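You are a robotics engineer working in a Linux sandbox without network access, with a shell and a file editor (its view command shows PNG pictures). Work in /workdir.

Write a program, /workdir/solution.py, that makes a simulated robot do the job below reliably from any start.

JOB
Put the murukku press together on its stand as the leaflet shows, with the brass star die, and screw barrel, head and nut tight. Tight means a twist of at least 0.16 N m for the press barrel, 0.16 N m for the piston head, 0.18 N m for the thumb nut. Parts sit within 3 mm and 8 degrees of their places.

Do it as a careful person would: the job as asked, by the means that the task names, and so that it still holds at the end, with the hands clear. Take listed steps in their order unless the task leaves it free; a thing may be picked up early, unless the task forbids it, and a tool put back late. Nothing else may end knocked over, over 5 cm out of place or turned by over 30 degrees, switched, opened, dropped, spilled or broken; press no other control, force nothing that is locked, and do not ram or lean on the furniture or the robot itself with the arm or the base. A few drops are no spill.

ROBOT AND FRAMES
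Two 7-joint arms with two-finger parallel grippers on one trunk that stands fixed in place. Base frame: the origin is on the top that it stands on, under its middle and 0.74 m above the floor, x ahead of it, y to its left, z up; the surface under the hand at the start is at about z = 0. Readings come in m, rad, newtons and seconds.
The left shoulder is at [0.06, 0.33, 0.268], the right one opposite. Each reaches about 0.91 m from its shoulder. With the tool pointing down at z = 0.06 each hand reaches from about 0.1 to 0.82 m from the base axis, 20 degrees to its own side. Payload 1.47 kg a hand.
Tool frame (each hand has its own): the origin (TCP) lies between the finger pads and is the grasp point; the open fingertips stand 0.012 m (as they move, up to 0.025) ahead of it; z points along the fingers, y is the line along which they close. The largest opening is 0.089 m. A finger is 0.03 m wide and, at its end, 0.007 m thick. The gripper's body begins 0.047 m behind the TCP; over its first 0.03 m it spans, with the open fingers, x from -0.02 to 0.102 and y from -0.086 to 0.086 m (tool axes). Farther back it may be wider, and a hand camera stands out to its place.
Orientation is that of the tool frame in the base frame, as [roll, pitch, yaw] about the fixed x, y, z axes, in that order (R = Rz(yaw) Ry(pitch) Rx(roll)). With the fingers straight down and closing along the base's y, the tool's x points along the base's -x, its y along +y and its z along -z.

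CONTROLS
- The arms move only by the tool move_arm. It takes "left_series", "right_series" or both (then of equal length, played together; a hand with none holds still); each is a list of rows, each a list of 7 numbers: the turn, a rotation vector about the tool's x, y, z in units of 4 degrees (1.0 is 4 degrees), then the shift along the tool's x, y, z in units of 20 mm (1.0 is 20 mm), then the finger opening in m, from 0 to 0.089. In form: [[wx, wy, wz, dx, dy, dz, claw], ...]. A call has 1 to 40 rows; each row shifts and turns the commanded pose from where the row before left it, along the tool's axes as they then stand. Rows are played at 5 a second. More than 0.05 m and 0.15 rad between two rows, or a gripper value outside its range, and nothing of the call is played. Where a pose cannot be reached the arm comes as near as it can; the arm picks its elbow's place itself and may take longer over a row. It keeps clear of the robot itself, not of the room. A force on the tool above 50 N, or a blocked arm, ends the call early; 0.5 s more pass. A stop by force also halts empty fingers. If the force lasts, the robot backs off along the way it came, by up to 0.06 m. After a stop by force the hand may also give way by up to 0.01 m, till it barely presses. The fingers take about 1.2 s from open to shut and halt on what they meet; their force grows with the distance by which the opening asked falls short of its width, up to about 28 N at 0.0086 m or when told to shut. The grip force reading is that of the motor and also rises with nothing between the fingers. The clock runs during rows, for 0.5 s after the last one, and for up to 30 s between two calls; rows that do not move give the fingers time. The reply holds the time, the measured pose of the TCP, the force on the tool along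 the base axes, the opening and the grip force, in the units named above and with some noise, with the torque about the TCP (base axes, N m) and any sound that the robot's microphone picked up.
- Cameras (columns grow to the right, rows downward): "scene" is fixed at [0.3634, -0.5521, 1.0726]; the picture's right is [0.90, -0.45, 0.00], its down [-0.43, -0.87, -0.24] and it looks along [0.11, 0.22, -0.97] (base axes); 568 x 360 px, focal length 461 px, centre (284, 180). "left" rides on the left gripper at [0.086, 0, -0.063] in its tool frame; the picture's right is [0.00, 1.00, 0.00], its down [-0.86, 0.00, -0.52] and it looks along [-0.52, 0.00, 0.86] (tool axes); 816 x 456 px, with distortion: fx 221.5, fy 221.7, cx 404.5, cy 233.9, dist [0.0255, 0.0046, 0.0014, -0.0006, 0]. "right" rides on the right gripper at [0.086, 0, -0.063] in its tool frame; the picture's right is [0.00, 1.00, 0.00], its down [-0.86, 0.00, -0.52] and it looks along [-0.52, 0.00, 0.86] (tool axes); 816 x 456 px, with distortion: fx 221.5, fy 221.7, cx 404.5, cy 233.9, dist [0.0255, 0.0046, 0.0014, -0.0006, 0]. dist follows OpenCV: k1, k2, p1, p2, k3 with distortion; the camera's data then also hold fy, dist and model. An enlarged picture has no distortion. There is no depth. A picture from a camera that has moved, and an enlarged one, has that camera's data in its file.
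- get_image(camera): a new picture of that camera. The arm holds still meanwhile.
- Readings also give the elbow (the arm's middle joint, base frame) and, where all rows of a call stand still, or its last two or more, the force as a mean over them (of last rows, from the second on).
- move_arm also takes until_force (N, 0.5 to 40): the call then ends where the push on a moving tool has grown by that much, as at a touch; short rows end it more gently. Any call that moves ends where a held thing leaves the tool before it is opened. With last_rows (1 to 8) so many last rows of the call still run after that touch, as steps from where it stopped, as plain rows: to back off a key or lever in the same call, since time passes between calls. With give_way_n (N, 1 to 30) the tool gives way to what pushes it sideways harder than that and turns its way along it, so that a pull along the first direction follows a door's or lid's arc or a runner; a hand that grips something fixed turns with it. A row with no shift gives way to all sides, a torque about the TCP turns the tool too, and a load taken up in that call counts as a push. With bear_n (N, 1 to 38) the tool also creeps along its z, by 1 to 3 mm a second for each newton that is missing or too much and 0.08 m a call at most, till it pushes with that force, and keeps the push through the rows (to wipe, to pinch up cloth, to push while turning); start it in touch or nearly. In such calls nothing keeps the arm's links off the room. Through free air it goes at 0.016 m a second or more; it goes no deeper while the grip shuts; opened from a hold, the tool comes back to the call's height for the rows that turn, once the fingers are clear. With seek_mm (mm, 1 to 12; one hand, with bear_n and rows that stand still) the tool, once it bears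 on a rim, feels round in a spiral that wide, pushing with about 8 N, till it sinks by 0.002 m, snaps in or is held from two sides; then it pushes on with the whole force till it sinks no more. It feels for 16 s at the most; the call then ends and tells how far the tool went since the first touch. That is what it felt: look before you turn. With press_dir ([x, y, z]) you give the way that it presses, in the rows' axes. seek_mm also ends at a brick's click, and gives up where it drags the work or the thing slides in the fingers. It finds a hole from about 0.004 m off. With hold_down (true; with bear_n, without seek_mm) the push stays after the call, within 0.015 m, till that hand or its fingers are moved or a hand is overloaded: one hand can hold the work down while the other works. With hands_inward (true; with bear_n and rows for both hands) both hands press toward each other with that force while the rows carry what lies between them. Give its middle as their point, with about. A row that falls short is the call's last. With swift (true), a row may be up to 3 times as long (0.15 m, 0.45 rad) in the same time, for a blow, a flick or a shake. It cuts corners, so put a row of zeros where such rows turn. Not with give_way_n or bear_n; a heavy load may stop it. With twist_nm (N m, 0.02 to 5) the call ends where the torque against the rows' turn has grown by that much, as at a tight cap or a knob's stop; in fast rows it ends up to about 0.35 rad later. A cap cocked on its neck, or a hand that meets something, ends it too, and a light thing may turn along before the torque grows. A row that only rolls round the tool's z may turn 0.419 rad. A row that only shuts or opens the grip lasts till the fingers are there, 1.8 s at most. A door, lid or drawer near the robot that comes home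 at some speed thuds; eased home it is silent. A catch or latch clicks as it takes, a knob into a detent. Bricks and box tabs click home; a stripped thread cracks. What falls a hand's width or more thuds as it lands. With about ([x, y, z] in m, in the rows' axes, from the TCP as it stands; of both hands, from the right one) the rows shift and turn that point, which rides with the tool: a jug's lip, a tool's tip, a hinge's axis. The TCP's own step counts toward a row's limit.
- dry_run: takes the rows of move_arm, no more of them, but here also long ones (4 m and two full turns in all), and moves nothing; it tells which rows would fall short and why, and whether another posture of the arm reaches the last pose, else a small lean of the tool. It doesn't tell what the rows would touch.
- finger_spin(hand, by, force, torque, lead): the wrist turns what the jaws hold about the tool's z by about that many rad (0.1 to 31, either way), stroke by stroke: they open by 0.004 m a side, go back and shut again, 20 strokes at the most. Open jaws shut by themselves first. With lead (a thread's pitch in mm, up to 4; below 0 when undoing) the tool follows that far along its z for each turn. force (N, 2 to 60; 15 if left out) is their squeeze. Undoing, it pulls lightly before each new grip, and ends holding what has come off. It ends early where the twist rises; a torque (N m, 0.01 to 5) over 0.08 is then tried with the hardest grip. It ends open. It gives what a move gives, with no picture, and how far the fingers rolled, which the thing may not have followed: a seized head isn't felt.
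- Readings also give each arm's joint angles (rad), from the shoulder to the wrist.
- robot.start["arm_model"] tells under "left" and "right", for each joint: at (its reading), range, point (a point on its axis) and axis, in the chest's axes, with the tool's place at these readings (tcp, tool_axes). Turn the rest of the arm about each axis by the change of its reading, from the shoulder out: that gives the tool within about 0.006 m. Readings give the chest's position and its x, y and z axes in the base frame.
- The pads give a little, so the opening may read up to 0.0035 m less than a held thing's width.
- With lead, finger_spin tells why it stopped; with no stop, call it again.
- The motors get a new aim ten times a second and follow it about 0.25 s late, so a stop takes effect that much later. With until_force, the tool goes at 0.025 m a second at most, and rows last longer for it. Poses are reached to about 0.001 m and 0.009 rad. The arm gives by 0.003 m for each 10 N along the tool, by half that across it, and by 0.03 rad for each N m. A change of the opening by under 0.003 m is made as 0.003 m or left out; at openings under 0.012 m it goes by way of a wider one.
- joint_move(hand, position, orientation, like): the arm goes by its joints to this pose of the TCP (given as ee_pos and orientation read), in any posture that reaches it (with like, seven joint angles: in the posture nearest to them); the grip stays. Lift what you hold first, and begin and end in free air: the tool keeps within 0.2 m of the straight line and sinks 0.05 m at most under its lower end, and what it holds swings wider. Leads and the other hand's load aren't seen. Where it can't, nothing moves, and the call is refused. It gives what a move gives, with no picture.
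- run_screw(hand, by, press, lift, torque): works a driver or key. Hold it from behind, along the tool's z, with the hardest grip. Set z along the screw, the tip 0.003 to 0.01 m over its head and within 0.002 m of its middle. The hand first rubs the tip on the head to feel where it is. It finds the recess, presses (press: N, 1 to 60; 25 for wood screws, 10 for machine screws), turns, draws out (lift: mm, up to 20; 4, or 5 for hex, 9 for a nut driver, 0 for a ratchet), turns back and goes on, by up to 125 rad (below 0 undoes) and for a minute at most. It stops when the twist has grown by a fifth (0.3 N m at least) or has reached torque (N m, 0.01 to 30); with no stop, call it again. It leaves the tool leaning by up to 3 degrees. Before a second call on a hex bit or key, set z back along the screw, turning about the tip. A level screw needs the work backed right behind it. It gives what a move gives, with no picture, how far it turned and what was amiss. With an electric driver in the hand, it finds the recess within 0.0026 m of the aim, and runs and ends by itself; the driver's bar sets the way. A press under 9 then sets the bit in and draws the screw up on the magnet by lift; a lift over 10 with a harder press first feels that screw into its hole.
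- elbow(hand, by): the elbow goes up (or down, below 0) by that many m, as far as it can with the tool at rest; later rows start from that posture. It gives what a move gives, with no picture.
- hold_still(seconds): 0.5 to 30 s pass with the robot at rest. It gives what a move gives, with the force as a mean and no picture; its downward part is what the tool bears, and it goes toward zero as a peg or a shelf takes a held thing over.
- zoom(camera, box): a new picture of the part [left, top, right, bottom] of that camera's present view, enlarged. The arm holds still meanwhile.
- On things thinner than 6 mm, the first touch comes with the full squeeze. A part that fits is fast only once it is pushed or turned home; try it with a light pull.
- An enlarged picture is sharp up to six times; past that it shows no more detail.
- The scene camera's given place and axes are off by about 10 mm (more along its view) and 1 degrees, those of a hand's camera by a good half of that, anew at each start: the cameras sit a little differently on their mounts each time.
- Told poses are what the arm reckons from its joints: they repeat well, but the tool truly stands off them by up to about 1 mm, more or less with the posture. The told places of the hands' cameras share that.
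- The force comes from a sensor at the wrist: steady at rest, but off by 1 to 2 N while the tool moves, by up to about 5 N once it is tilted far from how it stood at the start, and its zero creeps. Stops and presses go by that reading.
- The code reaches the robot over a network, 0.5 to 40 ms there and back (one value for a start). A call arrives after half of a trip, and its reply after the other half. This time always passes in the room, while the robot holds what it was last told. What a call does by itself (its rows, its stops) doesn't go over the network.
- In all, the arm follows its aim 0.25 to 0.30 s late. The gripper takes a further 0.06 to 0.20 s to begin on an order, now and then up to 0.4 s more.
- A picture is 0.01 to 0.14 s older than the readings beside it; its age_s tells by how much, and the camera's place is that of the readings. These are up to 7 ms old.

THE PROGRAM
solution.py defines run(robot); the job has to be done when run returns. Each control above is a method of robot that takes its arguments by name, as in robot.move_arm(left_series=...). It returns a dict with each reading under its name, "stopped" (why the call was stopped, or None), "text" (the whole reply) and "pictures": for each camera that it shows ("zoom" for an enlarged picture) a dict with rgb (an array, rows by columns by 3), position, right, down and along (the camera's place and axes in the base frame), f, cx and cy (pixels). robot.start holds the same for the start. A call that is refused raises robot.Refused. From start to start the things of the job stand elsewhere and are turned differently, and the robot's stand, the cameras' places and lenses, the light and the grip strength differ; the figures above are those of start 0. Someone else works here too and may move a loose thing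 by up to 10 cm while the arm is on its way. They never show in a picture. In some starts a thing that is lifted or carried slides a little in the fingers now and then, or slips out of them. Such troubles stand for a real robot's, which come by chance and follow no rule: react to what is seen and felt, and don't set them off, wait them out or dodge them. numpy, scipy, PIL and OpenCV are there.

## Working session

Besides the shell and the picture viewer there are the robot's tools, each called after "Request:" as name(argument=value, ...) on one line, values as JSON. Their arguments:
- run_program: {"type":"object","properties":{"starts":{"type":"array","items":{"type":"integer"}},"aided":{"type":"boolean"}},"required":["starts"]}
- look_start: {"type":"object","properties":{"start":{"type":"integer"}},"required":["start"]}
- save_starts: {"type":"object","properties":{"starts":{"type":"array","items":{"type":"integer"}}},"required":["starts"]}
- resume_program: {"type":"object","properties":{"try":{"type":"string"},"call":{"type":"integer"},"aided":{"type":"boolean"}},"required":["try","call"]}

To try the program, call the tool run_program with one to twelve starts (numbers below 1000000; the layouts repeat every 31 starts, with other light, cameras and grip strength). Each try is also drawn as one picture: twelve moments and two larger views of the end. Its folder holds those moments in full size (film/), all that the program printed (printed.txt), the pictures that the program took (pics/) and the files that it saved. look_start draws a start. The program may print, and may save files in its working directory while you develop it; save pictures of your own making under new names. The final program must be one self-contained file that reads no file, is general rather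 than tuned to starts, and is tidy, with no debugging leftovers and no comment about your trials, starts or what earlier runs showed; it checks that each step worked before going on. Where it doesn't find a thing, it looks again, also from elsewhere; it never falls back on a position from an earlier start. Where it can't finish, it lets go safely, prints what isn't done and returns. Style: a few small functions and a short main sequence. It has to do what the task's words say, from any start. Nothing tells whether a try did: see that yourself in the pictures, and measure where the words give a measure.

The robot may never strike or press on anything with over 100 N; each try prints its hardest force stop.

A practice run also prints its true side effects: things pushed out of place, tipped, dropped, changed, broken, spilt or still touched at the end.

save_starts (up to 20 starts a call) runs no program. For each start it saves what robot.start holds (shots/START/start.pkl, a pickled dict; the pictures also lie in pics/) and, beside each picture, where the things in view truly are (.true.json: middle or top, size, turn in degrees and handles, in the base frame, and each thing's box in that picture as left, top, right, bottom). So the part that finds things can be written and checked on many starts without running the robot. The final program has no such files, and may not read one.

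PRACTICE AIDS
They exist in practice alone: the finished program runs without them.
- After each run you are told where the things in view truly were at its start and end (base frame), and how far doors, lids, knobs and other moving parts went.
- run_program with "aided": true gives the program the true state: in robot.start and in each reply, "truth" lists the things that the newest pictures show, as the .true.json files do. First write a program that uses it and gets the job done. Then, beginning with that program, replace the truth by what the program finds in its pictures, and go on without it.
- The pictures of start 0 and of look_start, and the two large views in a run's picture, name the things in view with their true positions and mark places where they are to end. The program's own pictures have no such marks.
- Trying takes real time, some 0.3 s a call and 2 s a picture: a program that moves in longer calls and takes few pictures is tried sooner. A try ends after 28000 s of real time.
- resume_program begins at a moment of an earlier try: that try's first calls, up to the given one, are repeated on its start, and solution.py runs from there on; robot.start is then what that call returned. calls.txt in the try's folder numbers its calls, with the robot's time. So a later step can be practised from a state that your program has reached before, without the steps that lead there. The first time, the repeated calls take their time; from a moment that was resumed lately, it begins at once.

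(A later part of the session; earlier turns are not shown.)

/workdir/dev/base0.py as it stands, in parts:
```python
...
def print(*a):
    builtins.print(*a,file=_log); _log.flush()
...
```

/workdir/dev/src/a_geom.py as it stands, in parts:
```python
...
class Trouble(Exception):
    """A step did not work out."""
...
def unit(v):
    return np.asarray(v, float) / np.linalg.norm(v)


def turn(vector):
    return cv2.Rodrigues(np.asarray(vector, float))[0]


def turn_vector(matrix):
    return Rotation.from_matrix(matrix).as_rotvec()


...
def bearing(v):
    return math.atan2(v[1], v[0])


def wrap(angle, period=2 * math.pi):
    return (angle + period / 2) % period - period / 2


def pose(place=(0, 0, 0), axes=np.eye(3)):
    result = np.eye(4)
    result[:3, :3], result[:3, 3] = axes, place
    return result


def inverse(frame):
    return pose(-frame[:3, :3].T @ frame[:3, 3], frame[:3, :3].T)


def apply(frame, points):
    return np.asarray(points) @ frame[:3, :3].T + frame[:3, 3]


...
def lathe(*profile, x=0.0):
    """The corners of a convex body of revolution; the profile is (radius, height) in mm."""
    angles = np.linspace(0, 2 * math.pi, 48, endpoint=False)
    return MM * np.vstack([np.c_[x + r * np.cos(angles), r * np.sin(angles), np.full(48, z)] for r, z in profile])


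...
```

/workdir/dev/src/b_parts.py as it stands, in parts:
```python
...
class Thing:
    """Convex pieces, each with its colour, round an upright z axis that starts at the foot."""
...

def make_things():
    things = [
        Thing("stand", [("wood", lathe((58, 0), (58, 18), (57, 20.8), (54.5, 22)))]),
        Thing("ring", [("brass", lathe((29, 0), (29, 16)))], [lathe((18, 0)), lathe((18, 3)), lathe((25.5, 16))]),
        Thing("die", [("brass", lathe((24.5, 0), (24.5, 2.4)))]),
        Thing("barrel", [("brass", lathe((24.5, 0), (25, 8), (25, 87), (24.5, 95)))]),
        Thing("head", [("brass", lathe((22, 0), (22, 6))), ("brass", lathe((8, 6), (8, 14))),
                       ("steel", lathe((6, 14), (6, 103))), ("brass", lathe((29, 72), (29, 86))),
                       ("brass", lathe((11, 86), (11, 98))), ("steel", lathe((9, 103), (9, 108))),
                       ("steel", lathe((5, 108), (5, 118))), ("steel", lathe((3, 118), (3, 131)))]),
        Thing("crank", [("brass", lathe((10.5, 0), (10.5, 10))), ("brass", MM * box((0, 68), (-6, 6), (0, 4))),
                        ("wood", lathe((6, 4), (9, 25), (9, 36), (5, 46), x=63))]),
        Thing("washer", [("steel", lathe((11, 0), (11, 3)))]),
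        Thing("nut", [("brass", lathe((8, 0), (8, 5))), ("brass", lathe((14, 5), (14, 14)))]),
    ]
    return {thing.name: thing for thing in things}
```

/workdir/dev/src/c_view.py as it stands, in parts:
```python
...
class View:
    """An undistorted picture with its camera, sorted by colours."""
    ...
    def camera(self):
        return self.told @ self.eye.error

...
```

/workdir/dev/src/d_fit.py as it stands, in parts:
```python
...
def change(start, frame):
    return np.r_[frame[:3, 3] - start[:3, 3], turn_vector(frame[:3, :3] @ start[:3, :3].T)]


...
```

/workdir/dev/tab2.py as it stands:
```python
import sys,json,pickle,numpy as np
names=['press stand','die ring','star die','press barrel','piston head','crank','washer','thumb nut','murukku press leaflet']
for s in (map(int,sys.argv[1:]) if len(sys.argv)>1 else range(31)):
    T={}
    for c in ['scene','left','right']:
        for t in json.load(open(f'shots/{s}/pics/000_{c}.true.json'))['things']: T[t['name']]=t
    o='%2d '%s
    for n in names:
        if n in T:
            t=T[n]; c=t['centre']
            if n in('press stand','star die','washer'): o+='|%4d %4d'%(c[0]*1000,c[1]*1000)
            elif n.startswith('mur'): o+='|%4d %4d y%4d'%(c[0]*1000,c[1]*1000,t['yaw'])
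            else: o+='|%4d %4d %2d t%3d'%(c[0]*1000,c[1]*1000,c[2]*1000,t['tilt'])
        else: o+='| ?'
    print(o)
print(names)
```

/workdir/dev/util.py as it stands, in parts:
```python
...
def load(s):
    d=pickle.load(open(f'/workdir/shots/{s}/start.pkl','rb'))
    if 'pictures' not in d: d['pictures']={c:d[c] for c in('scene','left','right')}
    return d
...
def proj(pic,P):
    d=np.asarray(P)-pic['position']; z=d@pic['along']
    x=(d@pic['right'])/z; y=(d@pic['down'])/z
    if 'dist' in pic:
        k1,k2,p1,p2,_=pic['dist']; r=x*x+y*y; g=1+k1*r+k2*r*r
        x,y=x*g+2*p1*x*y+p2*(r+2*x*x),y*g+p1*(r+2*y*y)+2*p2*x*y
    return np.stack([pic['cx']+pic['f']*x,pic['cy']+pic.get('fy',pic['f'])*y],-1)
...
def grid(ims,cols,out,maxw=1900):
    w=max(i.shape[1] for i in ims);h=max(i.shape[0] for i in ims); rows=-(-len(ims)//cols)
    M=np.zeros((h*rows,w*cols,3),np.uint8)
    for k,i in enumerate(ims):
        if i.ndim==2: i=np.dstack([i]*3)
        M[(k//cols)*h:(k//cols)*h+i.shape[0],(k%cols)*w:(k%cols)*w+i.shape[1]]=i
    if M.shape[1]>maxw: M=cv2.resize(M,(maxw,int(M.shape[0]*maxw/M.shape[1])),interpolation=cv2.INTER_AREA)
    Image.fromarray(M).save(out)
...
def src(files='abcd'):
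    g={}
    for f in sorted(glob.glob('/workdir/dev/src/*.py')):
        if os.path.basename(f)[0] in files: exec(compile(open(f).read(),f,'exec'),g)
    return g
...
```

```bash
cd /workdir; python dev/tab2.py; cat solution.py | head -80; cat shots/0/pics/000_scene.true.json | head -c 2500
```

```text
 0 | 472 -208| 360  -40 20 t  0| 232  -73| 219   60 37 t 90| 618 -278 30 t 93| 739 -366 35 t  0| 690 -493| 844 -463  7 t  0| 624  -35 y -42
 1 | 342  236| 612  237 20 t  0| 583  345| 721  255 34 t 78| 208  -97 40 t 84| 177    3 35 t  0| 127  -87| 119 -163 13 t 60| 569  -46 y-135
 2 | 173  -45| 325  302 20 t  0| 236  347| 349  430 37 t 90| 371 -266 40 t 84| 241 -268 35 t  0| 260 -340| 307 -182 19 t  0| 534  -14 y -91
 3 | 329  222| 457  600 16 t 18| 315  470| 390  484 37 t 90| 346 -183 38 t 74| 320  -65 35 t  0| 245 -113| 317 -274  7 t  0| 580  221 y -90
 4 | 188   13| 304  222 20 t  0| 217  343| 297  420 37 t 90| 317 -304 40 t 84| 245 -198 35 t  0| 239 -340| 309 -402 10 t 33| 542   29 y -93
 5 | 277  -88| 409  215 20 t  0| 261  240| 337  347 37 t 90| 263 -289 40 t 84| 337 -444 35 t  0| 212 -432| 315 -530  7 t  0| 525 -117 y -92
 6 | 485 -232| 321  -28 20 t  0| 211  -50| 278   82 37 t 90| 697 -409 40 t 84| 640 -312 10 t 88| 683 -519| 602 -431 19 t  0| 577  -11 y -46
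 7 | 424 -292| 371  -70 20 t  0| 211  -79| 212   60 37 t 90| 729 -413 40 t 84| 593 -463 35 t  0| 656 -532| 774 -586  7 t  0| 616  -87 y -44
 8 | 431 -338| 201   46 20 t  0| 190 -110| 379 -144 34 t101| 653 -407 40 t 84| 834 -521 31 t 11| 705 -559| 644 -486 19 t  0| 597  -44 y -42
 9 | 248  -73| 390  264 20 t  0| 271  329| 386  402 37 t 90| 352 -260 40 t 84| 275 -236 35 t  0| 267 -353| 325 -476  7 t  0| 582   22 y -88
10 | 298  -96| 405  268 20 t  0| 270  299| 400  380 37 t 90| 409 -322 40 t 84| 433 -478 30 t 11| 295 -413| 400 -241 19 t  0| 578   45 y -90
11 | 330  184| 549  240 18 t 21| 540  403| 662  366 37 t 90| 364  108 28 t 83| 156   71 35 t  0|  85  -71| 100 -181  7 t  0| 535  -17 y-137
12 | 413 -102| 515  237 17 t 20| 354  259| 462  346 37 t 90| 453 -319 40 t 84| 355 -291 35 t  0| 352 -450| 408 -475 19 t  0| 641  -42 y -89
13 | 202  -45| 283  224 20 t  0| 215  220| 390  211 33 t100| 354 -128 28 t 84| 183 -237 35 t  0| ?| 280 -423 19 t  0| 496  -18 y -91
14 | 200  -46| 285  203 18 t 21| 193  331| 300  414 37 t 90| 363 -229 38 t 74| 366 -402 35 t  0| 228 -364| 292 -432  7 t  0| 518   97 y -84
15 | 176  -30| 311  315 20 t  0| 232  324| 373  405 37 t 90| 399 -266 40 t 84| 218 -222 35 t  0| 254 -343| 280 -387 19 t  0| 539   25 y -89
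16 | 182  -19| 321  182 19 t 25| 208  293| 327  374 37 t 90| 249 -114 28 t 84| 336 -310 35 t  0| 261 -367| 347 -424  7 t  0| 547   24 y -89
17 | 325  230| 346  382 20 t  0| 253  475| 350  559 37 t 90| 276  -91 38 t 74| 358 -289 23 t  0| 297 -209| 373 -154 19 t  0| 590  181 y -93
18 | 296  214| 459  483 20 t  0| 310  473| 435  567 37 t 90| 440  -29 38 t 74| 305  -53 35 t  0| 299 -189| 368 -242 19 t  0| 587  158 y -91
19 | 484 -339| 357 -128 20 t  0| 219 -142| 251  -19 37 t 90| 836 -492 30 t 93| 565 -473 35 t  0| 704 -543| 713 -464 19 t  0| 667 -104 y -46
20 | 314  121| 515  338 20 t  0| 519  425| 629  342 37 t 90| 264  -68 40 t 84| 130  -84 35 t  0|  81  -66| 127 -183 19 t  0| 534  -10 y-135
21 | 410 -227| 313  -47 20 t  0| 173  -11| 273   99 37 t 90| 534 -374 40 t 84| 727 -477 35 t  0| 630 -490| 692 -379 19 t  0| 584  -29 y -46
22 | 191  -25| 355  268 20 t  0| 206  276| 290  379 37 t 90| 327 -220 30 t 93| ?| ?| 186 -321 19 t  0| 494  -61 y -91
23 | 175  -19| 314  272 20 t  0| 232  311| 348  426 37 t 90| 325 -303 40 t 84| 250 -219 35 t  0| 241 -341| 315 -398 12 t 47| 536  -40 y -86
24 | 401  203| 450  405 18 t 21| 365  536| 512  590 37 t 90| 405 -203 30 t 93| 337 -202 31 t 12| 322 -130| 376 -123 19 t  0| 634  274 y -91
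25 | 190  -44| 314  228 20 t  0| 248  351| 357  420 37 t 90| 383 -278 38 t 74| 238 -173 39 t 27| 236 -340| 318 -377 19 t  0| 529   19 y -91
26 | 410 -198| 372  -72 20 t  0| 222  -51| 340   17 37 t 90| 668 -389 40 t 84| 755 -470 35 t  0| 665 -507| 616 -322 13 t 59| 653  -65 y -44
27 | 448 -182| 319   43 20 t  0| 231  -33| 243  105 37 t 90| 736 -342 40 t 84| 591 -401 35 t  0| 700 -497| 769 -469 19 t  0| 579   31 y -45
28 | 416 -150| 297    3 20 t  0| 152   39| 265  115 37 t 90| 591 -251 40 t 84| 741 -429 23 t  0| 636 -410| 645 -331 19 t  0| 570   46 y -44
29 | 477 -246| 402  -16 18 t 22| 230    0| 297  135 37 t 90| 708 -376 40 t 84| 656 -312 35 t  0| 711 -483| 822 -398 19 t  0| 676  -51 y -47
30 | 464 -219| 357   85 20 t  0| 240   -1| 293  148 37 t 90| 668 -334 40 t 84| 597 -377 35 t  0| 655 -462| 767 -417 19 t  0| 647  -32 y -45
['press stand', 'die ring', 'star die', 'press barrel', 'piston head', 'crank', 'washer', 'thumb nut', 'murukku press leaflet']
import time
import numpy as np
from scipy.spatial.transform import Rotation as Rot
def down(yaw=0.0):
    return Rot.from_euler('z',yaw).as_matrix()@np.diag([-1.,1,-1])
class Arm:
    def __init__(s,robot,side):
        s.robot,s.side=robot,side
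        s.take(robot.start); s.claw=0.089 if s.width>0.085 else 0.0
    def take(s,r):
        s.r=r
        s.p=np.array(r[s.side+'_ee_pos']); s.R=Rot.from_euler('xyz',r[s.side+'_orientation']).as_matrix()
        s.width=r[s.side+'_gripper_width']; s.f=np.array(r[s.side+'_ft_force']); s.tq=np.array(r[s.side+'_torque']); s.q=np.array(r[s.side+'_joint angles'])
        return r
    def rows(s,way,step=0.04,turn=0.13):
        p,R=s.p,s.R; out=[]
        for p1,R1 in way:
            p1=np.array(p1,float)
            w=Rot.from_matrix(R.T@R1).as_rotvec()
            n=max(1,int(np.ceil(max(np.linalg.norm(p1-p)/step,np.linalg.norm(w)/turn))))
            d=(p1-p)/n
            for i in range(n):
                out.append([*(np.degrees(w/n)/4),*(R.T@d/0.02),s.claw])
                R=R@Rot.from_rotvec(w/n).as_matrix()
            p=p1
        return [[float(x) for x in r] for r in out]
    def play(s,rows,**k):
        for i in range(0,len(rows),40):
            t=time.time()
            r=s.take(s.robot.move_arm(**{s.side+'_series':rows[i:i+40]},**k))
            print('  [%s %d rows %.1fs] t=%s p=%s f=%s tq=%s w=%s stop=%.70s'%(s.side,len(rows),time.time()-t,r['time'],s.p,s.f,s.tq,s.width,r['stopped']))
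            if r['stopped']: break
        return r
    def go(s,p,R=None,step=0.04,**k):
        return s.play(s.rows([(p,s.R if R is None else R)],step),**k)
    def grip(s,w):
        s.claw=w
        return s.play([[0,0,0,0,0,0,w]]*1)
    def zoom(s,P,rad):
        return szoom(s.robot,P,rad,s.side)
def truth(r):
    return {t['name']:t for t in r['truth']}
import builtins
_log=open('log.txt','w')
def print(*a):
    builtins.print(*a,file=_log); _log.flush()
def show(r,names):
    T=truth(r)
    for n in names:
        if n in T: print('   TRUTH',n,T[n]['centre'],T[n]['yaw'],T[n]['tilt'],T[n]['foot_top_z'])
def szoom(robot,P,rad,cam='scene'):
    pic=robot.get_image(camera=cam)['pictures'][cam]
    d=np.array(P)-pic['position']; z=d@pic['along']
    u=pic['cx']+pic['f']*(d@pic['right'])/z; v=pic['cy']+pic['f']*(d@pic['down'])/z
    H,W=pic['rgb'].shape[:2]
    h=min(max(pic['f']*rad/z,H/12),H/2); w=h*W/H
    u=min(max(u,w),W-w); v=min(max(v,h),H-h)
    return robot.zoom(camera=cam,box=[int(u-w),int(v-h),int(u+w),int(v+h)])
def extra(r): print('   >>',[l for l in r['text'].split('\n') if not l.startswith(('left_','right_','chest','time'))])
def frame(z,x):
    z=np.array(z,float); z/=np.linalg.norm(z); x=np.array(x,float); x=x-z*(x@z); x/=np.linalg.norm(x)
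    return np.c_[x,np.cross(z,x),z]
def run(robot):
    L,R=Arm(robot,'left'),Arm(robot,'right')
    T=truth(robot.start)
    print('start',L.p,R.p,L.q,R.q)
    L.play(L.rows([([0.36,0.10,0.34],down(0)),([0.33,0.10,0.22],down(0))]))
    for k in range(3):
        r=L.take(robot.hold_still(seconds=0.5)); print('still',L.p,r['left_orientation'])
    for k in range(4):
        L.play([[0,0,0,0.01,0,0,0.089]]); 
    for k in range(3):
        L.play([[0,0,0,-0.025,0.025,0.025,0.089]]); 
    for k in range(2):
        L.play([[0,0,0,0,0,0,0.089]]); 
    L.go([0.33,0.10,0.22],down(0))
    R.play(R.rows([([0.33,-0.33,0.3],down(0)),([0.33,-0.25,0.2],down(np.pi/2))]))
    R.go([0.33,-0.22,0.2],Rot.from_euler('x',0.6).as_matrix()@down(np.pi/2))
    print(R.q)
    R.zoom(L.p+[0,0,0.1],0.17)
{"time_s": 0.0, "things": [{"name": "press stand", "centre": [0.472, -0.208, 0.011], "size": [0.116, 0.116, 0.022], "yaw": -84.0, "tilt": 0, "foot_top_z": [0.0, 0.022], "box": [236, 109, 285, 157]}, {"name": "die ring", "centre": [0.36, -0.04, 0.02], "size": [0.058, 0.058, 0.016], "yaw": -50.0, "tilt": 0, "foot_top_z": [0.012, 0.028], "box": [175, 79, 201, 104]}, {"name": "star die", "centre": [0.232, -0.073, 0.022], "size": [0.049, 0.049, 0.002], "yaw": -30.0, "tilt": 0, "foot_top_z": [0.021, 0.024], "box": [133, 116, 154, 136]}, {"name": "crank", "centre": [0.739, -0.366, 0.035], "size": [0.083, 0.021, 0.046], "yaw": -178.0, "tilt": 0, "foot_top_z": [0.012, 0.058], "box": [376, 129, 409, 151]}, {"name": "washer", "centre": [0.69, -0.493, 0.023], "size": [0.022, 0.021, 0.003], "yaw": -45.0, "tilt": 0, "foot_top_z": [0.021, 0.024], "box": [396, 192, 406, 201]}, {"name": "press barrel", "centre": [0.219, 0.06, 0.037], "size": [0.05, 0.05, 0.095], "yaw": 29.0, "tilt": 90, "foot_top_z": [0.012, 0.062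], "box": [101, 55, 129, 101]}, {"name": "piston head", "centre": [0.618, -0.278, 0.03], "size": [0.058, 0.058, 0.131], "yaw": 85.0, "tilt": 93, "foot_top_z": [-0.006, 0.067], "box": [303, 110, 359, 143]}, {"name": "thumb nut", "centre": [0.844, -0.463, 0.007], "size": [0.028, 0.028, 0.014], "yaw": -20.0, "tilt": 0, "foot_top_z": [0.0, 0.014], "box": [444, 151, 457, 164]}, {"name": "murukku press leaflet", "centre": [0.624, -0.035, 0.133], "size": [0.42, 0.193, 0.265], "yaw": -42.0, "tilt": 0, "foot_top_z": [0.0, 0.265], "box": [192, 0, 391, 104]}, {"name": "ribbon die", "centre": [0.302, -0.113, 0.022], "size": [0.049, 0.049, 0.002], "yaw": -30.0, "tilt": 0, "foot_top_z": [0.021, 0.024], "box": [167, 117, 188, 138]}, {"name": "die board", "centre": [0.257, -0.03, 0.011], "size": [0.25, 0.2, 0.021], "yaw": -30.0, "tilt": 0, "foot_top_z": [0.0, 0.021], "box": [94, 68, 204, 151]}, {"name": "crank board", "centre": [0.686, -0.411, 0.011], "size": [0.22, 0.2, 0.021], "yaw": -45.0, "tilt": 0, "foot_top_z": [0.0, 0.021], "box": [324, 116, 437, 223]}, {"name": "sev die", "centre": [0.162, -0.034, 0.022], "size": [0.049, 0.049, 0.002], "yaw": -30.0, "tilt": 0, "foot_top_z": [0.021, 0.024], "box": [100, 114, 121, 132]}]}
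```

View /workdir/start0/pics/000_scene.png

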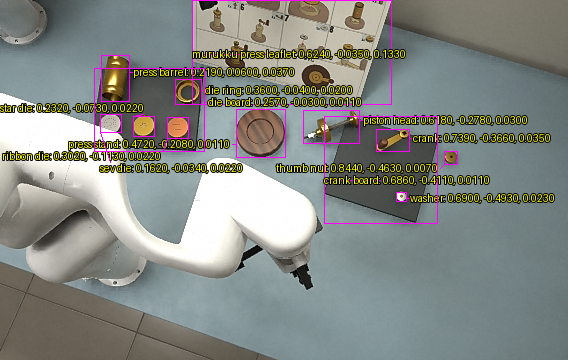

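View /workdir/start0/pics/000_right.png

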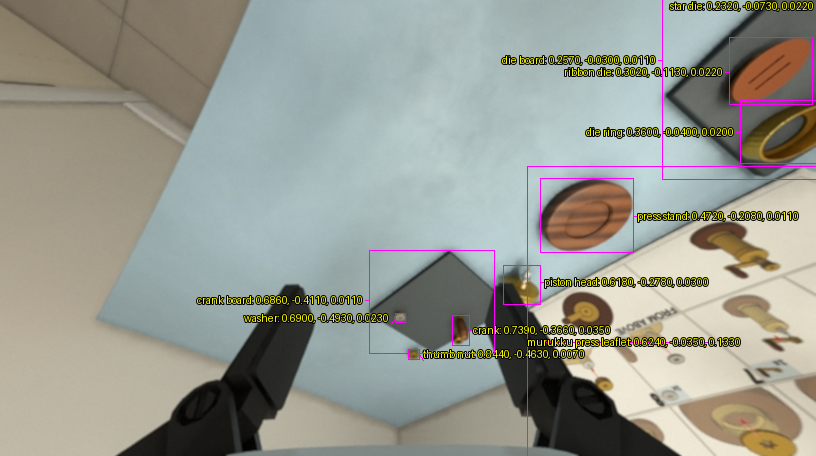

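```bash
cd /workdir; python - <<'E'
import sys; sys.path.insert(0,'dev')
from util import *
d=load(0)
print(d.keys())
for s in('left','right'):
    m=d['arm_model'][s]
    for k,v in m.items(): print(s,k,np.array(v) if not isinstance(v,str) else v)
for s in (0,1,2,11,20,13,17):
    d=load(s); print(s,d['left_ee_pos'],d['right_ee_pos'],d['left_orientation'],d['right_orientation'],d['chest position'],d['left_joint angles'],d['right_joint angles'])
E
ls runs/010_start40; head -30 runs/010_start40/calls.txt
```

```text
dict_keys(['stopped', 'text', 'time', 'left_ee_pos', 'left_orientation', 'left_ft_force', 'left_torque', 'left_gripper_width', 'left_gripper_force', 'left_joint angles', 'left_elbow', 'right_ee_pos', 'right_orientation', 'right_ft_force', 'right_torque', 'right_gripper_width', 'right_gripper_force', 'right_joint angles', 'right_elbow', 'chest position', 'chest axes', 'pictures', 'arm_model'])
left at [ 0.496   0.1632  0.222   1.5554 -0.0368  1.4258 -2.4216]
left range [[-3.0543  3.0543]
 [-2.0246  2.0595]
 [-3.0543  3.0543]
 [-0.0524  3.1591]
 [-3.0543  3.0543]
 [-1.6581  3.1067]
 [-3.0543  3.0543]]
left point [[ 0.06    0.33    0.    ]
 [ 0.06    0.33    0.    ]
 [ 0.1019  0.3073  0.2891]
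 [ 0.1408  0.2731  0.2808]
 [ 0.4058  0.0443  0.3084]
 [ 0.4058  0.0443  0.3084]
 [ 0.463  -0.0059  0.2115]]
left axis [[ 0.      0.     -1.    ]
 [ 0.476   0.8795  0.    ]
 [-0.1429  0.0774 -0.9867]
 [ 0.6554  0.7545 -0.0358]
 [-0.7438  0.6529  0.1433]
 [ 0.6598  0.7515  0.0006]
 [-0.0014  0.0004  1.    ]]
left slides [False False False False False False False]
left tcp [ 0.4632 -0.0059  0.0617]
left tool_axes [[-1.      0.0006 -0.0014]
 [ 0.0006  1.     -0.0004]
 [ 0.0014 -0.0004 -1.    ]]
right at [-1.2942 -0.4796  0.7385  2.301   0.3381  1.2294  2.4079]
right range [[-3.0543  3.0543]
 [-2.0246  2.0595]
 [-3.0543  3.0543]
 [-0.0524  3.1591]
 [-3.0543  3.0543]
 [-1.6581  3.1067]
 [-3.0543  3.0543]]
right point [[ 0.06   -0.33    0.    ]
 [ 0.06   -0.33    0.    ]
 [ 0.0231 -0.1999  0.26  ]
 [ 0.0665 -0.2234  0.2779]
 [ 0.3417 -0.4365  0.2312]
 [ 0.3417 -0.4365  0.2312]
 [ 0.3981 -0.487   0.1339]]
right axis [[ 0.      0.      1.    ]
 [ 0.962   0.2731  0.    ]
 [-0.126   0.4439  0.8872]
 [ 0.5483  0.7764 -0.3106]
 [ 0.7    -0.6294 -0.3375]
 [ 0.6691  0.7432  0.0018]
 [-0.001   0.0033 -1.    ]]
right slides [False False False False False False False]
right tcp [ 0.3979 -0.4865 -0.0159]
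right tool_axes [[-1.     -0.0009  0.001 ]
 [-0.0009  1.      0.0033]
 [-0.001   0.0033 -1.    ]]
0 [0.4632, -0.0059, 0.3296] [0.3979, -0.4867, 0.2521] [-3.141, 0.002, 3.142] [3.138, -0.002, 3.142] [-0.0001, 0.0001, 0.268] [0.496, 0.164, 0.222, 1.555, -0.037, 1.426, -2.423] [-1.293, -0.48, 0.738, 2.3, 0.339, 1.229, 2.409]
1 [0.3926, 0.4392, 0.3467] [0.4626, -0.0006, 0.3027] [3.142, 0.0, -3.14] [-3.14, -0.002, -3.141] [-0.0, -0.0, 0.268] [-0.88, -0.487, 0.426, 2.114, 0.195, 1.478, 2.627] [0.463, 0.145, 0.244, 1.655, -0.035, 1.347, -2.431]
2 [0.4566, 0.077, 0.2495] [0.2649, -0.6736, 0.2831] [-3.142, 0.0, 3.141] [3.14, -0.002, -3.142] [0.0, 0.0001, 0.2682] [0.496, -0.012, 0.072, 1.991, 0.0, 1.161, -2.574] [-1.815, -0.347, 0.681, 2.147, 0.223, 1.278, 1.911]
11 [0.4614, 0.4448, 0.2465] [0.4631, 0.0111, 0.3026] [3.141, 0.0, -3.141] [-3.141, 0.0, 3.14] [0.0001, -0.0001, 0.268] [-1.258, -0.305, 0.892, 2.178, 0.257, 1.173, 2.649] [0.534, 0.171, 0.188, 1.621, -0.033, 1.353, -2.416]
20 [0.4268, 0.4463, 0.3256] [0.3876, -0.0577, 0.3026] [3.142, 0.0, 3.142] [-3.141, 0.0, 3.142] [-0.0001, -0.0001, 0.2681] [-1.04, -0.401, 0.599, 2.079, 0.225, 1.405, 2.625] [0.614, -0.182, 0.072, 2.021, 0.014, 1.302, -2.459]
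13 [0.4907, 0.0004, 0.3284] [0.4319, -0.453, 0.338] [3.142, 0.0, -3.141] [-3.141, 0.002, -3.141] [0.0, -0.0001, 0.268] [0.396, 0.234, 0.304, 1.473, -0.07, 1.445, -2.442] [-1.244, -0.431, 0.74, 2.019, 0.288, 1.454, 2.555]
17 [0.4356, 0.4961, 0.2713] [0.3902, -0.035, 0.3218] [3.138, 0.0, 3.141] [-3.142, 0.0, 3.141] [-0.0, 0.0001, 0.268] [-1.204, -0.302, 0.705, 2.147, 0.202, 1.232, 2.552] [0.641, -0.126, 0.084, 1.908, 0.01, 1.358, -2.421]
calls.txt
film
film.png
log.txt
pics
printed.txt
solution.py
1 1.8 s move_arm
2 2.8 s hold_still
3 3.9 s hold_still
4 4.9 s hold_still
5 5.7 s move_arm
6 6.5 s move_arm
7 7.2 s move_arm
8 8.0 s move_arm
9 8.8 s move_arm
10 9.6 s move_arm
11 10.3 s move_arm
12 11.1 s move_arm
13 11.9 s move_arm
14 12.6 s move_arm
15 16.4 s move_arm
16 17.2 s move_arm
17 17.2 s get_image
18 17.3 s zoom
19 18.1 s move_arm
20 18.1 s get_image
21 18.1 s zoom
22 19.5 s move_arm
23 19.6 s get_image
24 19.6 s zoom
25 21.0 s move_arm
26 21.0 s get_image
27 21.1 s zoom
28 22.8 s move_arm
29 26.0 s move_arm
30 26.1 s get_image
```

```bash
cd /workdir; cat > dev/src/e_arm.py <<'E'


# ---------------------------------------------------------------- the arms

OPEN, SHUT = 0.089, 0.0
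JOINT_ROOM = 0.3


def finger_tip(width):
    """How far the fingertips stand ahead of the TCP at this opening."""
    return math.sqrt(0.055 ** 2 - (width / 2 - 0.009) ** 2) - 0.0298


def gripper_boxes(width):
    """The gripper at this opening as boxes in the tool frame: lowest and highest corners."""
    half, tip = width / 2, finger_tip(width)
    finger = [((-0.015, half, tip - 0.015), (0.015, half + 0.0075, tip)),
              ((-0.016, half, tip - 0.040), (0.016, half + 0.014, tip - 0.015)),
              ((-0.016, half, tip - 0.062), (0.016, half + 0.036, tip - 0.036))]
    mirrored = [((low[0], -high[1], low[2]), (high[0], -low[1], high[2])) for low, high in finger]
    body = [((-0.020, -half - 0.042, -0.095), (0.020, half + 0.042, -0.047)),
            ((0.060, -0.025, -0.160), (0.108, 0.025, -0.047)),
            ((-0.040, -0.055, -0.160), (0.060, 0.055, -0.075)),
            ((-0.075, -0.035, -0.145), (-0.040, 0.035, -0.070)),
            ((-0.048, -0.048, -0.310), (0.048, 0.048, -0.160))]
    return np.array(finger + mirrored + body)


def gripper_corners(width):
    return [box(*limits.T) for limits in gripper_boxes(width)]


class Chain:
    """The joints of one arm. Its methods take many postures or poses at once."""

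    def __init__(self, model, chest):
        self.zero, self.limits = np.array(model["at"]), np.array(model["range"])
        self.pivots = apply(chest, model["point"])
        self.axes = np.array([chest[:3, :3] @ unit(axis) for axis in model["axis"]])
        self.tool = chest @ pose(model["tcp"], Rotation.from_matrix(np.transpose(model["tool_axes"])).as_matrix())
        self.shoulder = self.pivots[0]

    def forward(self, joints):
        """The tool's poses, and the places and axes of the joints."""
        frames, pivots, axes = np.tile(np.eye(4), (len(joints), 1, 1)), [], []
        for pivot, axis, angles in zip(self.pivots, self.axes, (joints - self.zero).T):
            pivots.append(frames[:, :3, :3] @ pivot + frames[:, :3, 3])
            axes.append(frames[:, :3, :3] @ axis)
            step = np.tile(np.eye(4), (len(joints), 1, 1))
            step[:, :3, :3] = Rotation.from_rotvec(angles[:, None] * axis).as_matrix()
            step[:, :3, 3] = pivot - step[:, :3, :3] @ pivot
            frames = frames @ step
        return frames @ self.tool, np.stack(pivots, 1), np.stack(axes, 1)

    def solve(self, goals):
        """The postures with the elbow up that reach these poses, and how far each keeps from the arm's limits."""
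        joints = np.tile([0.0, 0.3, 0.0, 1.3, 0.0, 1.0, 0.0], (len(goals), 1))
        wrists = goals[:, :3, 3] - 0.27 * goals[:, :3, 2] - self.shoulder
        ahead = bearing(self.forward(joints[:1])[0][0, :3, 3] - self.shoulder)
        joints[:, 0] = np.sign(self.axes[0, 2]) * wrap(np.arctan2(wrists[:, 1], wrists[:, 0]) - ahead)
        frames, _, axes = self.forward(joints)
        twist = Rotation.from_matrix(goals[:, :3, :3] @ frames[:, :3, :3].transpose(0, 2, 1)).as_quat()
        joints[:, 6] = wrap(2 * np.arctan2((twist[:, :3] * axes[:, 6]).sum(1), twist[:, 3]))
        for _ in range(25):
            frames, pivots, axes = self.forward(joints)
            turns = Rotation.from_matrix(goals[:, :3, :3] @ frames[:, :3, :3].transpose(0, 2, 1)).as_rotvec()
            miss = np.c_[goals[:, :3, 3] - frames[:, :3, 3], 0.2 * turns]
            slopes = np.concatenate([np.cross(axes, frames[:, None, :3, 3] - pivots), 0.2 * axes], 2)
            slopes[:, 2] = 0
            damped = slopes.transpose(0, 2, 1) @ slopes + 2e-4 * np.eye(6)
            step = (slopes @ np.linalg.solve(damped, miss[..., None]))[..., 0]
            joints += step / np.maximum(1, np.abs(step).max(1) / 0.4)[:, None]
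        joints[:, 6] = wrap(joints[:, 6])
        room = np.minimum(joints - self.limits[:, 0], self.limits[:, 1] - joints).min(1)
        stretch = np.linalg.norm(pivots[:, 5] - self.shoulder, axis=1)
        room = np.minimum.reduce([room, JOINT_ROOM + 20 * (0.635 - stretch), 0.15 + joints[:, 5]])
        return joints, np.where(np.linalg.norm(miss, axis=1) < 1 * MM, room, -1.0)

    def limbs(self, joints):
        """Points along the upper arm and the forearm."""
        pivots = self.forward(joints)[1]
        return np.concatenate([np.linspace(pivots[:, a], pivots[:, b], 6, axis=1) for a, b in ((1, 3), (3, 5))], 1)


class Arm:
    """One arm with its gripper and camera. It tracks the commanded pose (aim), to which the rows add."""

    def __init__(self, robot, side):
        self.robot, self.side, self.eye = robot, side, Eye()
        chest = pose(robot.start["chest position"], np.transpose(robot.start["chest axes"]))
        self.chain = Chain(robot.start["arm_model"][side], chest)
        self.read(robot.start)
        self.aim, self.claw = self.pose, OPEN
        self.load = self.hold = None

    def read(self, reply):
        reading = {key[len(self.side) + 1:]: value for key, value in reply.items() if key.startswith(self.side)}
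        self.pose = pose(reading["ee_pos"], Rotation.from_euler("xyz", reading["orientation"]).as_matrix())
        self.joints, self.width = np.array(reading["joint angles"]), reading["gripper_width"]
        self.force, self.torque = np.array(reading["ft_force"]), np.array(reading["torque"])
        return reply

    def skill(self, name, **options):
        reply = self.read(getattr(self.robot, name)(hand=self.side, **options))
        self.aim = self.pose
        return reply

    def rows(self, goals, stride=0.04, angle=0.13):
        rows, frame = [], self.aim
        for goal in goals:
            shift, spin = goal[:3, 3] - frame[:3, 3], turn_vector(frame[:3, :3].T @ goal[:3, :3])
            count = max(1, math.ceil(max(np.linalg.norm(shift) / stride, np.linalg.norm(spin) / angle)))
            for index in range(count):
                axes = frame[:3, :3] @ turn(spin * index / count)
                row = [*np.degrees(spin / count) / 4, *axes.T @ shift / count / 0.02, self.claw]
                rows.append([float(number) for number in row])
            frame = goal
        return rows

    def play(self, rows, **options):
        return self.read(self.robot.move_arm(**{self.side + "_series": rows}, **options))

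    def off(self, frame):
        """How far the tool is from a pose, counting a radian as 0.1 m."""
        miss = change(self.pose, frame)
        return np.linalg.norm(miss[:3]) + 0.1 * np.linalg.norm(miss[3:])

    def move(self, *goals, stride=0.04, **options):
        """Goes through the poses; tells why it was stopped, if it was."""
        rows = self.rows(goals, stride)
        for first in range(0, len(rows), 40):
            stopped = self.play(rows[first:first + 40], **options)["stopped"]
            if stopped:
                self.aim = self.pose
                return stopped
        self.aim = goals[-1]
        return None

    def go(self, *goals, stride=0.04):
        """Goes through free air, and makes sure that it has arrived."""
        for _ in range(3):
            stopped = self.move(*goals, stride=stride)
            if stopped:
                raise Trouble(f"the {self.side} arm was stopped: {stopped}")
            miss = self.off(goals[-1])
            if miss < 2 * MM:
                return
            self.aim, goals = self.pose, goals[-1:]
            if miss > 0.04:
                break
        if miss > 4 * MM:
            raise Trouble(f"the {self.side} arm fell short")

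    def can_go(self, goals):
        rows = self.rows(goals, stride=0.3, angle=1.0)
        return "would fall short" not in self.robot.dry_run(**{self.side + "_series": rows})["text"]

    def grip(self, claw):
        self.claw = float(np.clip(claw, SHUT, OPEN))
        self.play(self.rows([self.aim]))

    def rest(self, seconds=0.5):
        self.read(self.robot.hold_still(seconds=seconds))
        return self.force

    def own_parts(self):
        return [apply(self.pose, 1.03 * corners) for corners in gripper_corners(self.width)[:7]]

    def look(self):
        self.picture = self.robot.get_image(camera=self.side)["pictures"][self.side]
        return View(self.picture, self.eye, self.own_parts())

    def zoom(self, place, radius):
        """An enlarged view of the ball of this radius round a place."""
        height, width = self.lens["rgb"].shape[:2]
        local = apply(inverse(self.pose @ self.mount @ self.eye.error), place)
        middle = np.array([self.lens["cx"], self.lens["cy"]]) + self.lens["f"] * local[:2] / local[2]
        half = np.clip(self.lens["f"] * radius * np.linalg.norm(local) / local[2] ** 2, height / 12, height / 2)
        half = half * np.array([width / height, 1])
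        middle = np.clip(middle, half, (width, height) - half)
        corners = [int(number) for number in (*(middle - half), *(middle + half))]
        picture = self.robot.zoom(camera=self.side, box=corners)["pictures"]["zoom"]
        return View(picture, self.eye, self.own_parts())
E
python - <<'E'
import re
p='/workdir/dev/src/e_arm.py'
s=open(p).read()
s=s.replace('''        self.aim, self.claw = self.pose, OPEN
''','''        self.aim, self.claw = self.pose, OPEN
        self.lens = robot.start["pictures"][side]
        self.mount = inverse(self.pose) @ View(self.lens, self.eye).told
''').replace('''        self.picture = self.robot.get_image(camera=self.side)["pictures"][self.side]
        return View(self.picture, self.eye, self.own_parts())''','''        return View(self.robot.get_image(camera=self.side)["pictures"][self.side], self.eye, self.own_parts())''')
open(p,'w').write(s)
p='/workdir/dev/src/b_parts.py'
s=open(p).read()
i=s.index('def make_things')
s=s[:i]+'''def make_things():
    things = [
        Thing("stand", [("shade", lathe((58, 0), (58, 16))), ("wood", lathe((58, 16), (58, 19.6), (57.3, 21.3), (55.6, 22)))]),
        Thing("ring", [("brass", lathe((29, 0), (29, 16)))], [lathe((18, 0)), lathe((18, 3)), lathe((25.5, 16))]),
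        Thing("die", [("brass", lathe((24.5, 0), (24.5, 2.4)))]),
        Thing("barrel", [("brass", lathe((24.5, 0), (25, 8), (25, 87), (24.5, 95)))]),
        Thing("head", [("brass", lathe((20, 0), (21.8, 2), (21.8, 6))), ("brass", lathe((8, 6), (8, 13))),
                       ("steel", lathe((6, 13), (6, 102))), ("brass", lathe((29, 71.5), (29, 87))),
                       ("brass", lathe((10, 87), (9, 97))), ("steel", lathe((8, 102), (8, 107))),
                       ("steel", MM * box((-4, 4), (-4, 4), (107, 118))), ("steel", lathe((3, 118), (3, 131)))]),
        Thing("crank", [("brass", lathe((10.5, 0), (10.5, 11))),
                        ("brass", MM * np.vstack([box([0], (-7, 7), (0.5, 4.2)), box([66], (-8.5, 8.5), (0.5, 4.2))])),
                        ("wood", lathe((8, 4.2), (10, 30), (9.5, 40), (7, 46), x=63))]),
        Thing("washer", [("steel", lathe((11, 0), (11, 3)))]),
        Thing("nut", [("brass", lathe((8, 0), (8, 4.5))), ("brass", lathe((14, 4.5), (14, 14)))]),
    ]
    return {thing.name: thing for thing in things}
'''
open(p,'w').write(s)
E
cat > dev/t4.py <<'E'
from util import *
import time
g=src('abcde'); globals().update(g)
class R: pass
r=R(); r.start=load(0)
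for side in('left','right'):
    a=Arm(r,side)
    print(a.mount)
    sh=a.chain.shoulder
    goals=[]
    for rad in (0.1,0.13,0.2,0.3,0.5,0.65,0.7,0.72,0.75,0.8,0.85):
        for tilt in (-60,-45,-20,0,20,30,45,60):
            goals.append(pose([sh[0]+rad,sh[1],0.04],turn(-np.radians(tilt)*Y)@turn(np.pi*Z)@DOWN))
    t=time.time(); q,room=a.chain.solve(np.array(goals)); print(time.time()-t)
    print(room.reshape(-1,8).round(2))
    print(q.reshape(-1,8,7)[:,3].round(2))
E
cd dev; python t4.py
```

```text
[[ 0.0003 -0.8565 -0.5162  0.0851]
 [ 1.      0.0001  0.0004  0.0002]
 [-0.0002 -0.5162  0.8565 -0.0638]
 [ 0.      0.      0.      1.    ]]
0.031507015228271484
[[ 0.49  0.29 -0.06 -1.   -1.   -1.   -1.   -0.18]
 [ 0.59  0.39  0.04 -0.32 -1.   -1.67 -1.   -0.3 ]
 [ 0.85  0.64  0.27 -0.03 -1.   -0.4  -0.68 -1.  ]
 [ 1.26  1.02  0.62  0.31  0.   -0.42 -1.24 -1.85]
 [-1.    0.58  1.31  0.78  0.2  -0.11 -0.61 -1.09]
 [-1.   -1.   -1.    1.09  0.47  0.16 -0.28 -0.7 ]
 [-1.   -1.   -1.    0.51  0.59  0.28 -0.17 -0.58]
 [-1.   -1.   -1.    0.11  0.64  0.33 -0.12 -0.53]
 [-1.   -1.   -1.   -1.    0.73  0.41 -0.04 -0.45]
 [-1.   -1.   -1.   -1.    0.11  0.58  0.11 -0.29]
 [-1.   -1.   -1.   -1.   -1.   -1.    0.33 -0.09]]
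[[-0.   -2.29  0.    3.54 -0.    1.94 -0.  ]
 [-0.   -1.69  0.    3.48 -0.    1.35 -0.  ]
 [-0.   -0.58  0.    3.19 -0.    0.54 -0.  ]
 [-0.   -0.14  0.    2.85 -0.    0.43 -0.  ]
 [-0.    0.39  0.    2.12 -0.    0.63 -0.  ]
 [-0.    0.83  0.    1.37 -0.    0.94 -0.  ]
 [-0.    1.06  0.    0.95 -0.    1.12 -0.  ]
 [-0.    1.24  0.    0.64 -0.    1.27 -0.  ]
 [-0.    1.25  0.    0.63 -0.    1.24 -0.  ]
 [-0.    1.37  0.    0.43 -0.    1.22 -0.  ]
 [-0.    1.43  0.    0.31 -0.    1.24 -0.  ]]
[[ 0.0019 -0.8557 -0.5175  0.086 ]
 [ 1.      0.0018  0.0006  0.0003]
 [ 0.0005 -0.5175  0.8557 -0.0625]
 [ 0.      0.      0.      1.    ]]
0.029565811157226562
[[ 0.49  0.29 -0.06 -1.   -1.   -1.   -1.   -0.18]
 [ 0.59  0.39  0.04 -0.32 -1.   -1.67 -1.   -0.3 ]
 [ 0.85  0.64  0.27 -0.03 -1.   -0.4  -0.68 -1.  ]
 [ 1.26  1.02  0.62  0.31  0.   -0.42 -1.24 -1.86]
 [-1.    0.58  1.31  0.78  0.2  -0.11 -0.61 -1.09]
 [-1.   -1.   -1.    1.09  0.47  0.16 -0.28 -0.7 ]
 [-1.   -1.   -1.    0.52  0.59  0.28 -0.17 -0.58]
 [-1.   -1.   -1.    0.12  0.64  0.33 -0.12 -0.53]
 [-1.   -1.   -1.   -1.    0.73  0.41 -0.04 -0.45]
 [-1.   -1.   -1.   -1.    0.11  0.58  0.11 -0.29]
 [-1.   -1.   -1.   -1.   -1.   -1.    0.32 -0.09]]
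[[ 0.   -2.29  0.    3.54 -0.    1.94  0.  ]
 [ 0.   -1.69  0.    3.48 -0.    1.35  0.  ]
 [ 0.   -0.59  0.    3.19 -0.    0.54  0.  ]
 [ 0.   -0.14  0.    2.85  0.    0.43  0.  ]
 [ 0.    0.39  0.    2.12 -0.    0.63  0.  ]
 [ 0.    0.83  0.    1.37 -0.    0.94  0.  ]
 [ 0.    1.06  0.    0.95 -0.    1.12  0.  ]
 [ 0.    1.23  0.    0.64 -0.    1.27  0.  ]
 [ 0.    1.25  0.    0.63 -0.    1.24  0.  ]
 [ 0.    1.37  0.    0.43 -0.    1.22  0.  ]
 [ 0.    1.43  0.    0.31 -0.    1.24  0.  ]]
```

```bash
cd /workdir; python - <<'E'
p='/workdir/dev/src/e_arm.py'
s=open(p).read()
s=s.replace('''            slopes[:, 2] = 0
            damped = slopes.transpose(0, 2, 1) @ slopes + 2e-4 * np.eye(6)
            step = (slopes @ np.linalg.solve(damped, miss[..., None]))[..., 0]
''','''            weighted = slopes * np.array([1, 1, 0.2, 1, 0.5, 1, 1])[:, None]
            damped = slopes.transpose(0, 2, 1) @ weighted + 2e-4 * np.eye(6)
            step = (weighted @ np.linalg.solve(damped, miss[..., None]))[..., 0]
''').replace('''        stretch = np.linalg.norm(pivots[:, 5] - self.shoulder, axis=1)
        room = np.minimum.reduce([room, JOINT_ROOM + 20 * (0.635 - stretch), 0.15 + joints[:, 5]])
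''','''        stretch = np.linalg.norm(pivots[:, 5] - self.shoulder, axis=1)
        room = np.minimum(room, JOINT_ROOM + 20 * (0.635 - stretch))
''')
open(p,'w').write(s)
E
cd dev; python t4.py | head -18; python - <<'E'
import sys; sys.path.insert(0,'/workdir/dev')
from util import *
ims=[]
for s in (1,2,11,14,20,13):
    d=load(s); ims.append(d['pictures']['scene']['rgb'])
grid(ims,3,'/workdir/dev/a.png')
E
```

```text
[[ 0.0003 -0.8565 -0.5162  0.0851]
 [ 1.      0.0001  0.0004  0.0002]
 [-0.0002 -0.5162  0.8565 -0.0638]
 [ 0.      0.      0.      1.    ]]
0.03224635124206543
[[ 0.49  0.29 -0.06 -1.   -1.   -1.   -1.   -0.18]
 [ 0.59  0.39  0.04 -0.32 -1.   -1.67 -1.   -0.3 ]
 [ 0.85  0.64  0.27 -0.03 -1.   -0.4  -0.68 -1.  ]
 [ 1.26  1.02  0.62  0.31  0.04 -0.04 -0.02 -0.35]
 [-1.    0.58  1.44  1.04  0.73  0.62  0.54  0.42]
 [-1.   -1.   -1.    1.23  1.35  1.2   1.08  0.8 ]
 [-1.   -1.   -1.    0.51  1.26  1.29  1.25  0.93]
 [-1.   -1.   -1.    0.11  1.19  1.23  1.2   0.98]
 [-1.   -1.   -1.   -1.    1.08  1.14  1.13  1.02]
 [-1.   -1.   -1.   -1.    0.11  0.74  0.98  0.89]
 [-1.   -1.   -1.   -1.   -1.   -1.    0.38  0.56]]
[[-0.   -2.29 -0.    3.54 -0.    1.94 -0.  ]
 [-0.   -1.69 -0.    3.48 -0.    1.35 -0.  ]
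```

View /workdir/dev/a.png

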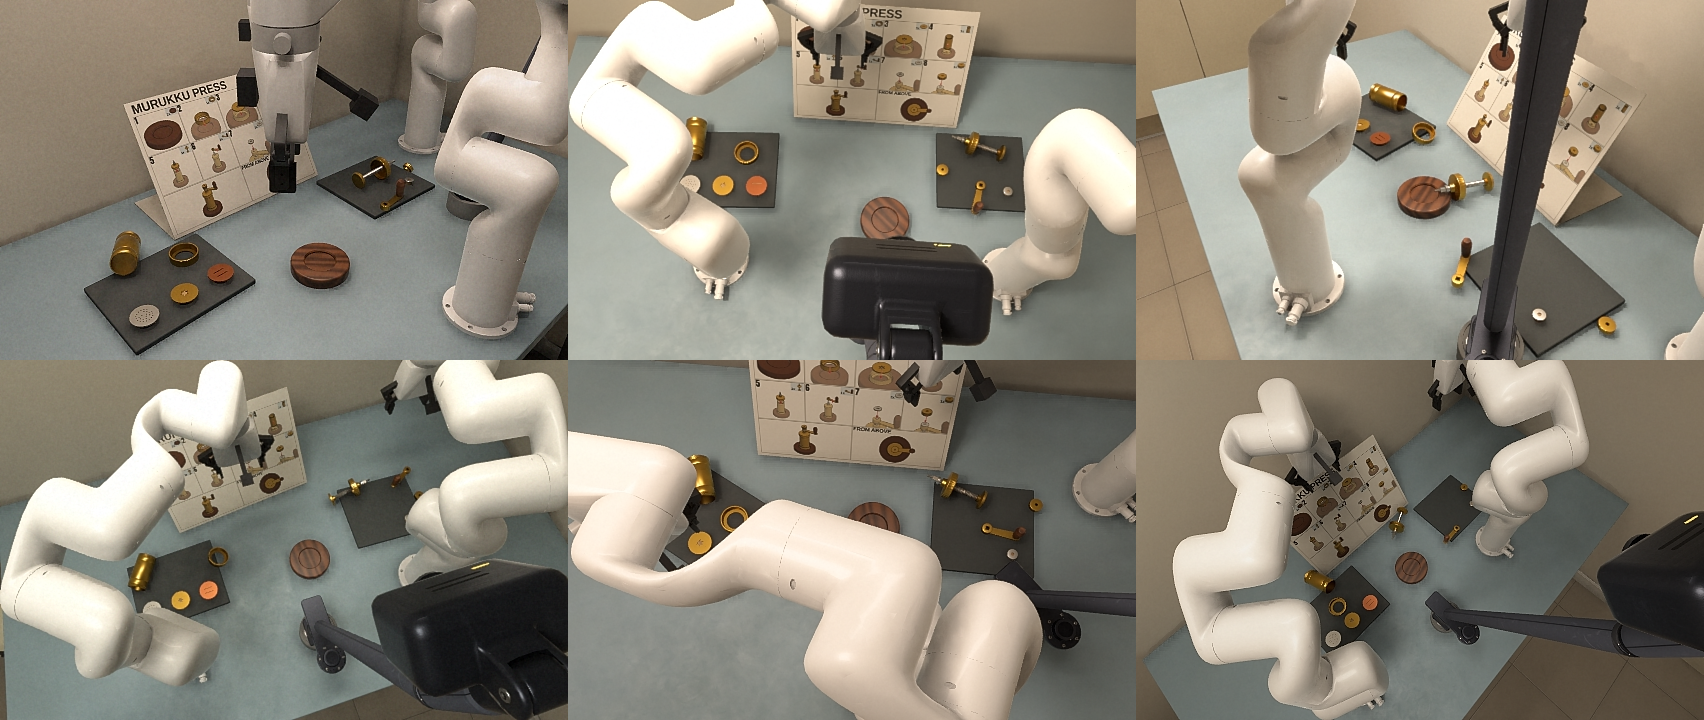

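```bash
cd /workdir/dev; python - <<'E'
from util import *
ims=[]
for s in (14,13,11,20,4,15):
    d=load(s); p=d['pictures']['scene']; im=cv2.resize(p['rgb'],None,fx=3,fy=3,interpolation=cv2.INTER_CUBIC)
    for z in (0,0.05,0.1,0.2,0.3,0.4):
        u=proj(p,np.array([[0,0,z]]))[0]*3; cv2.circle(im,(int(u[0]),int(u[1])),4,(255,0,0),-1)
    for x in np.arange(-0.1,0.11,0.05):
        u=proj(p,np.array([[x,0,0]]))[0]*3; cv2.circle(im,(int(u[0]),int(u[1])),3,(0,255,0),-1)
    c=proj(p,np.array([[0,0,0.05]]))[0]*3
    x0=int(np.clip(c[0]-250,0,im.shape[1]-500)); y0=int(np.clip(c[1]-250,0,im.shape[0]-500))
    ims.append(im[y0:y0+500,x0:x0+500])
grid(ims,3,'a.png')
E
```

```text
(no output)
```

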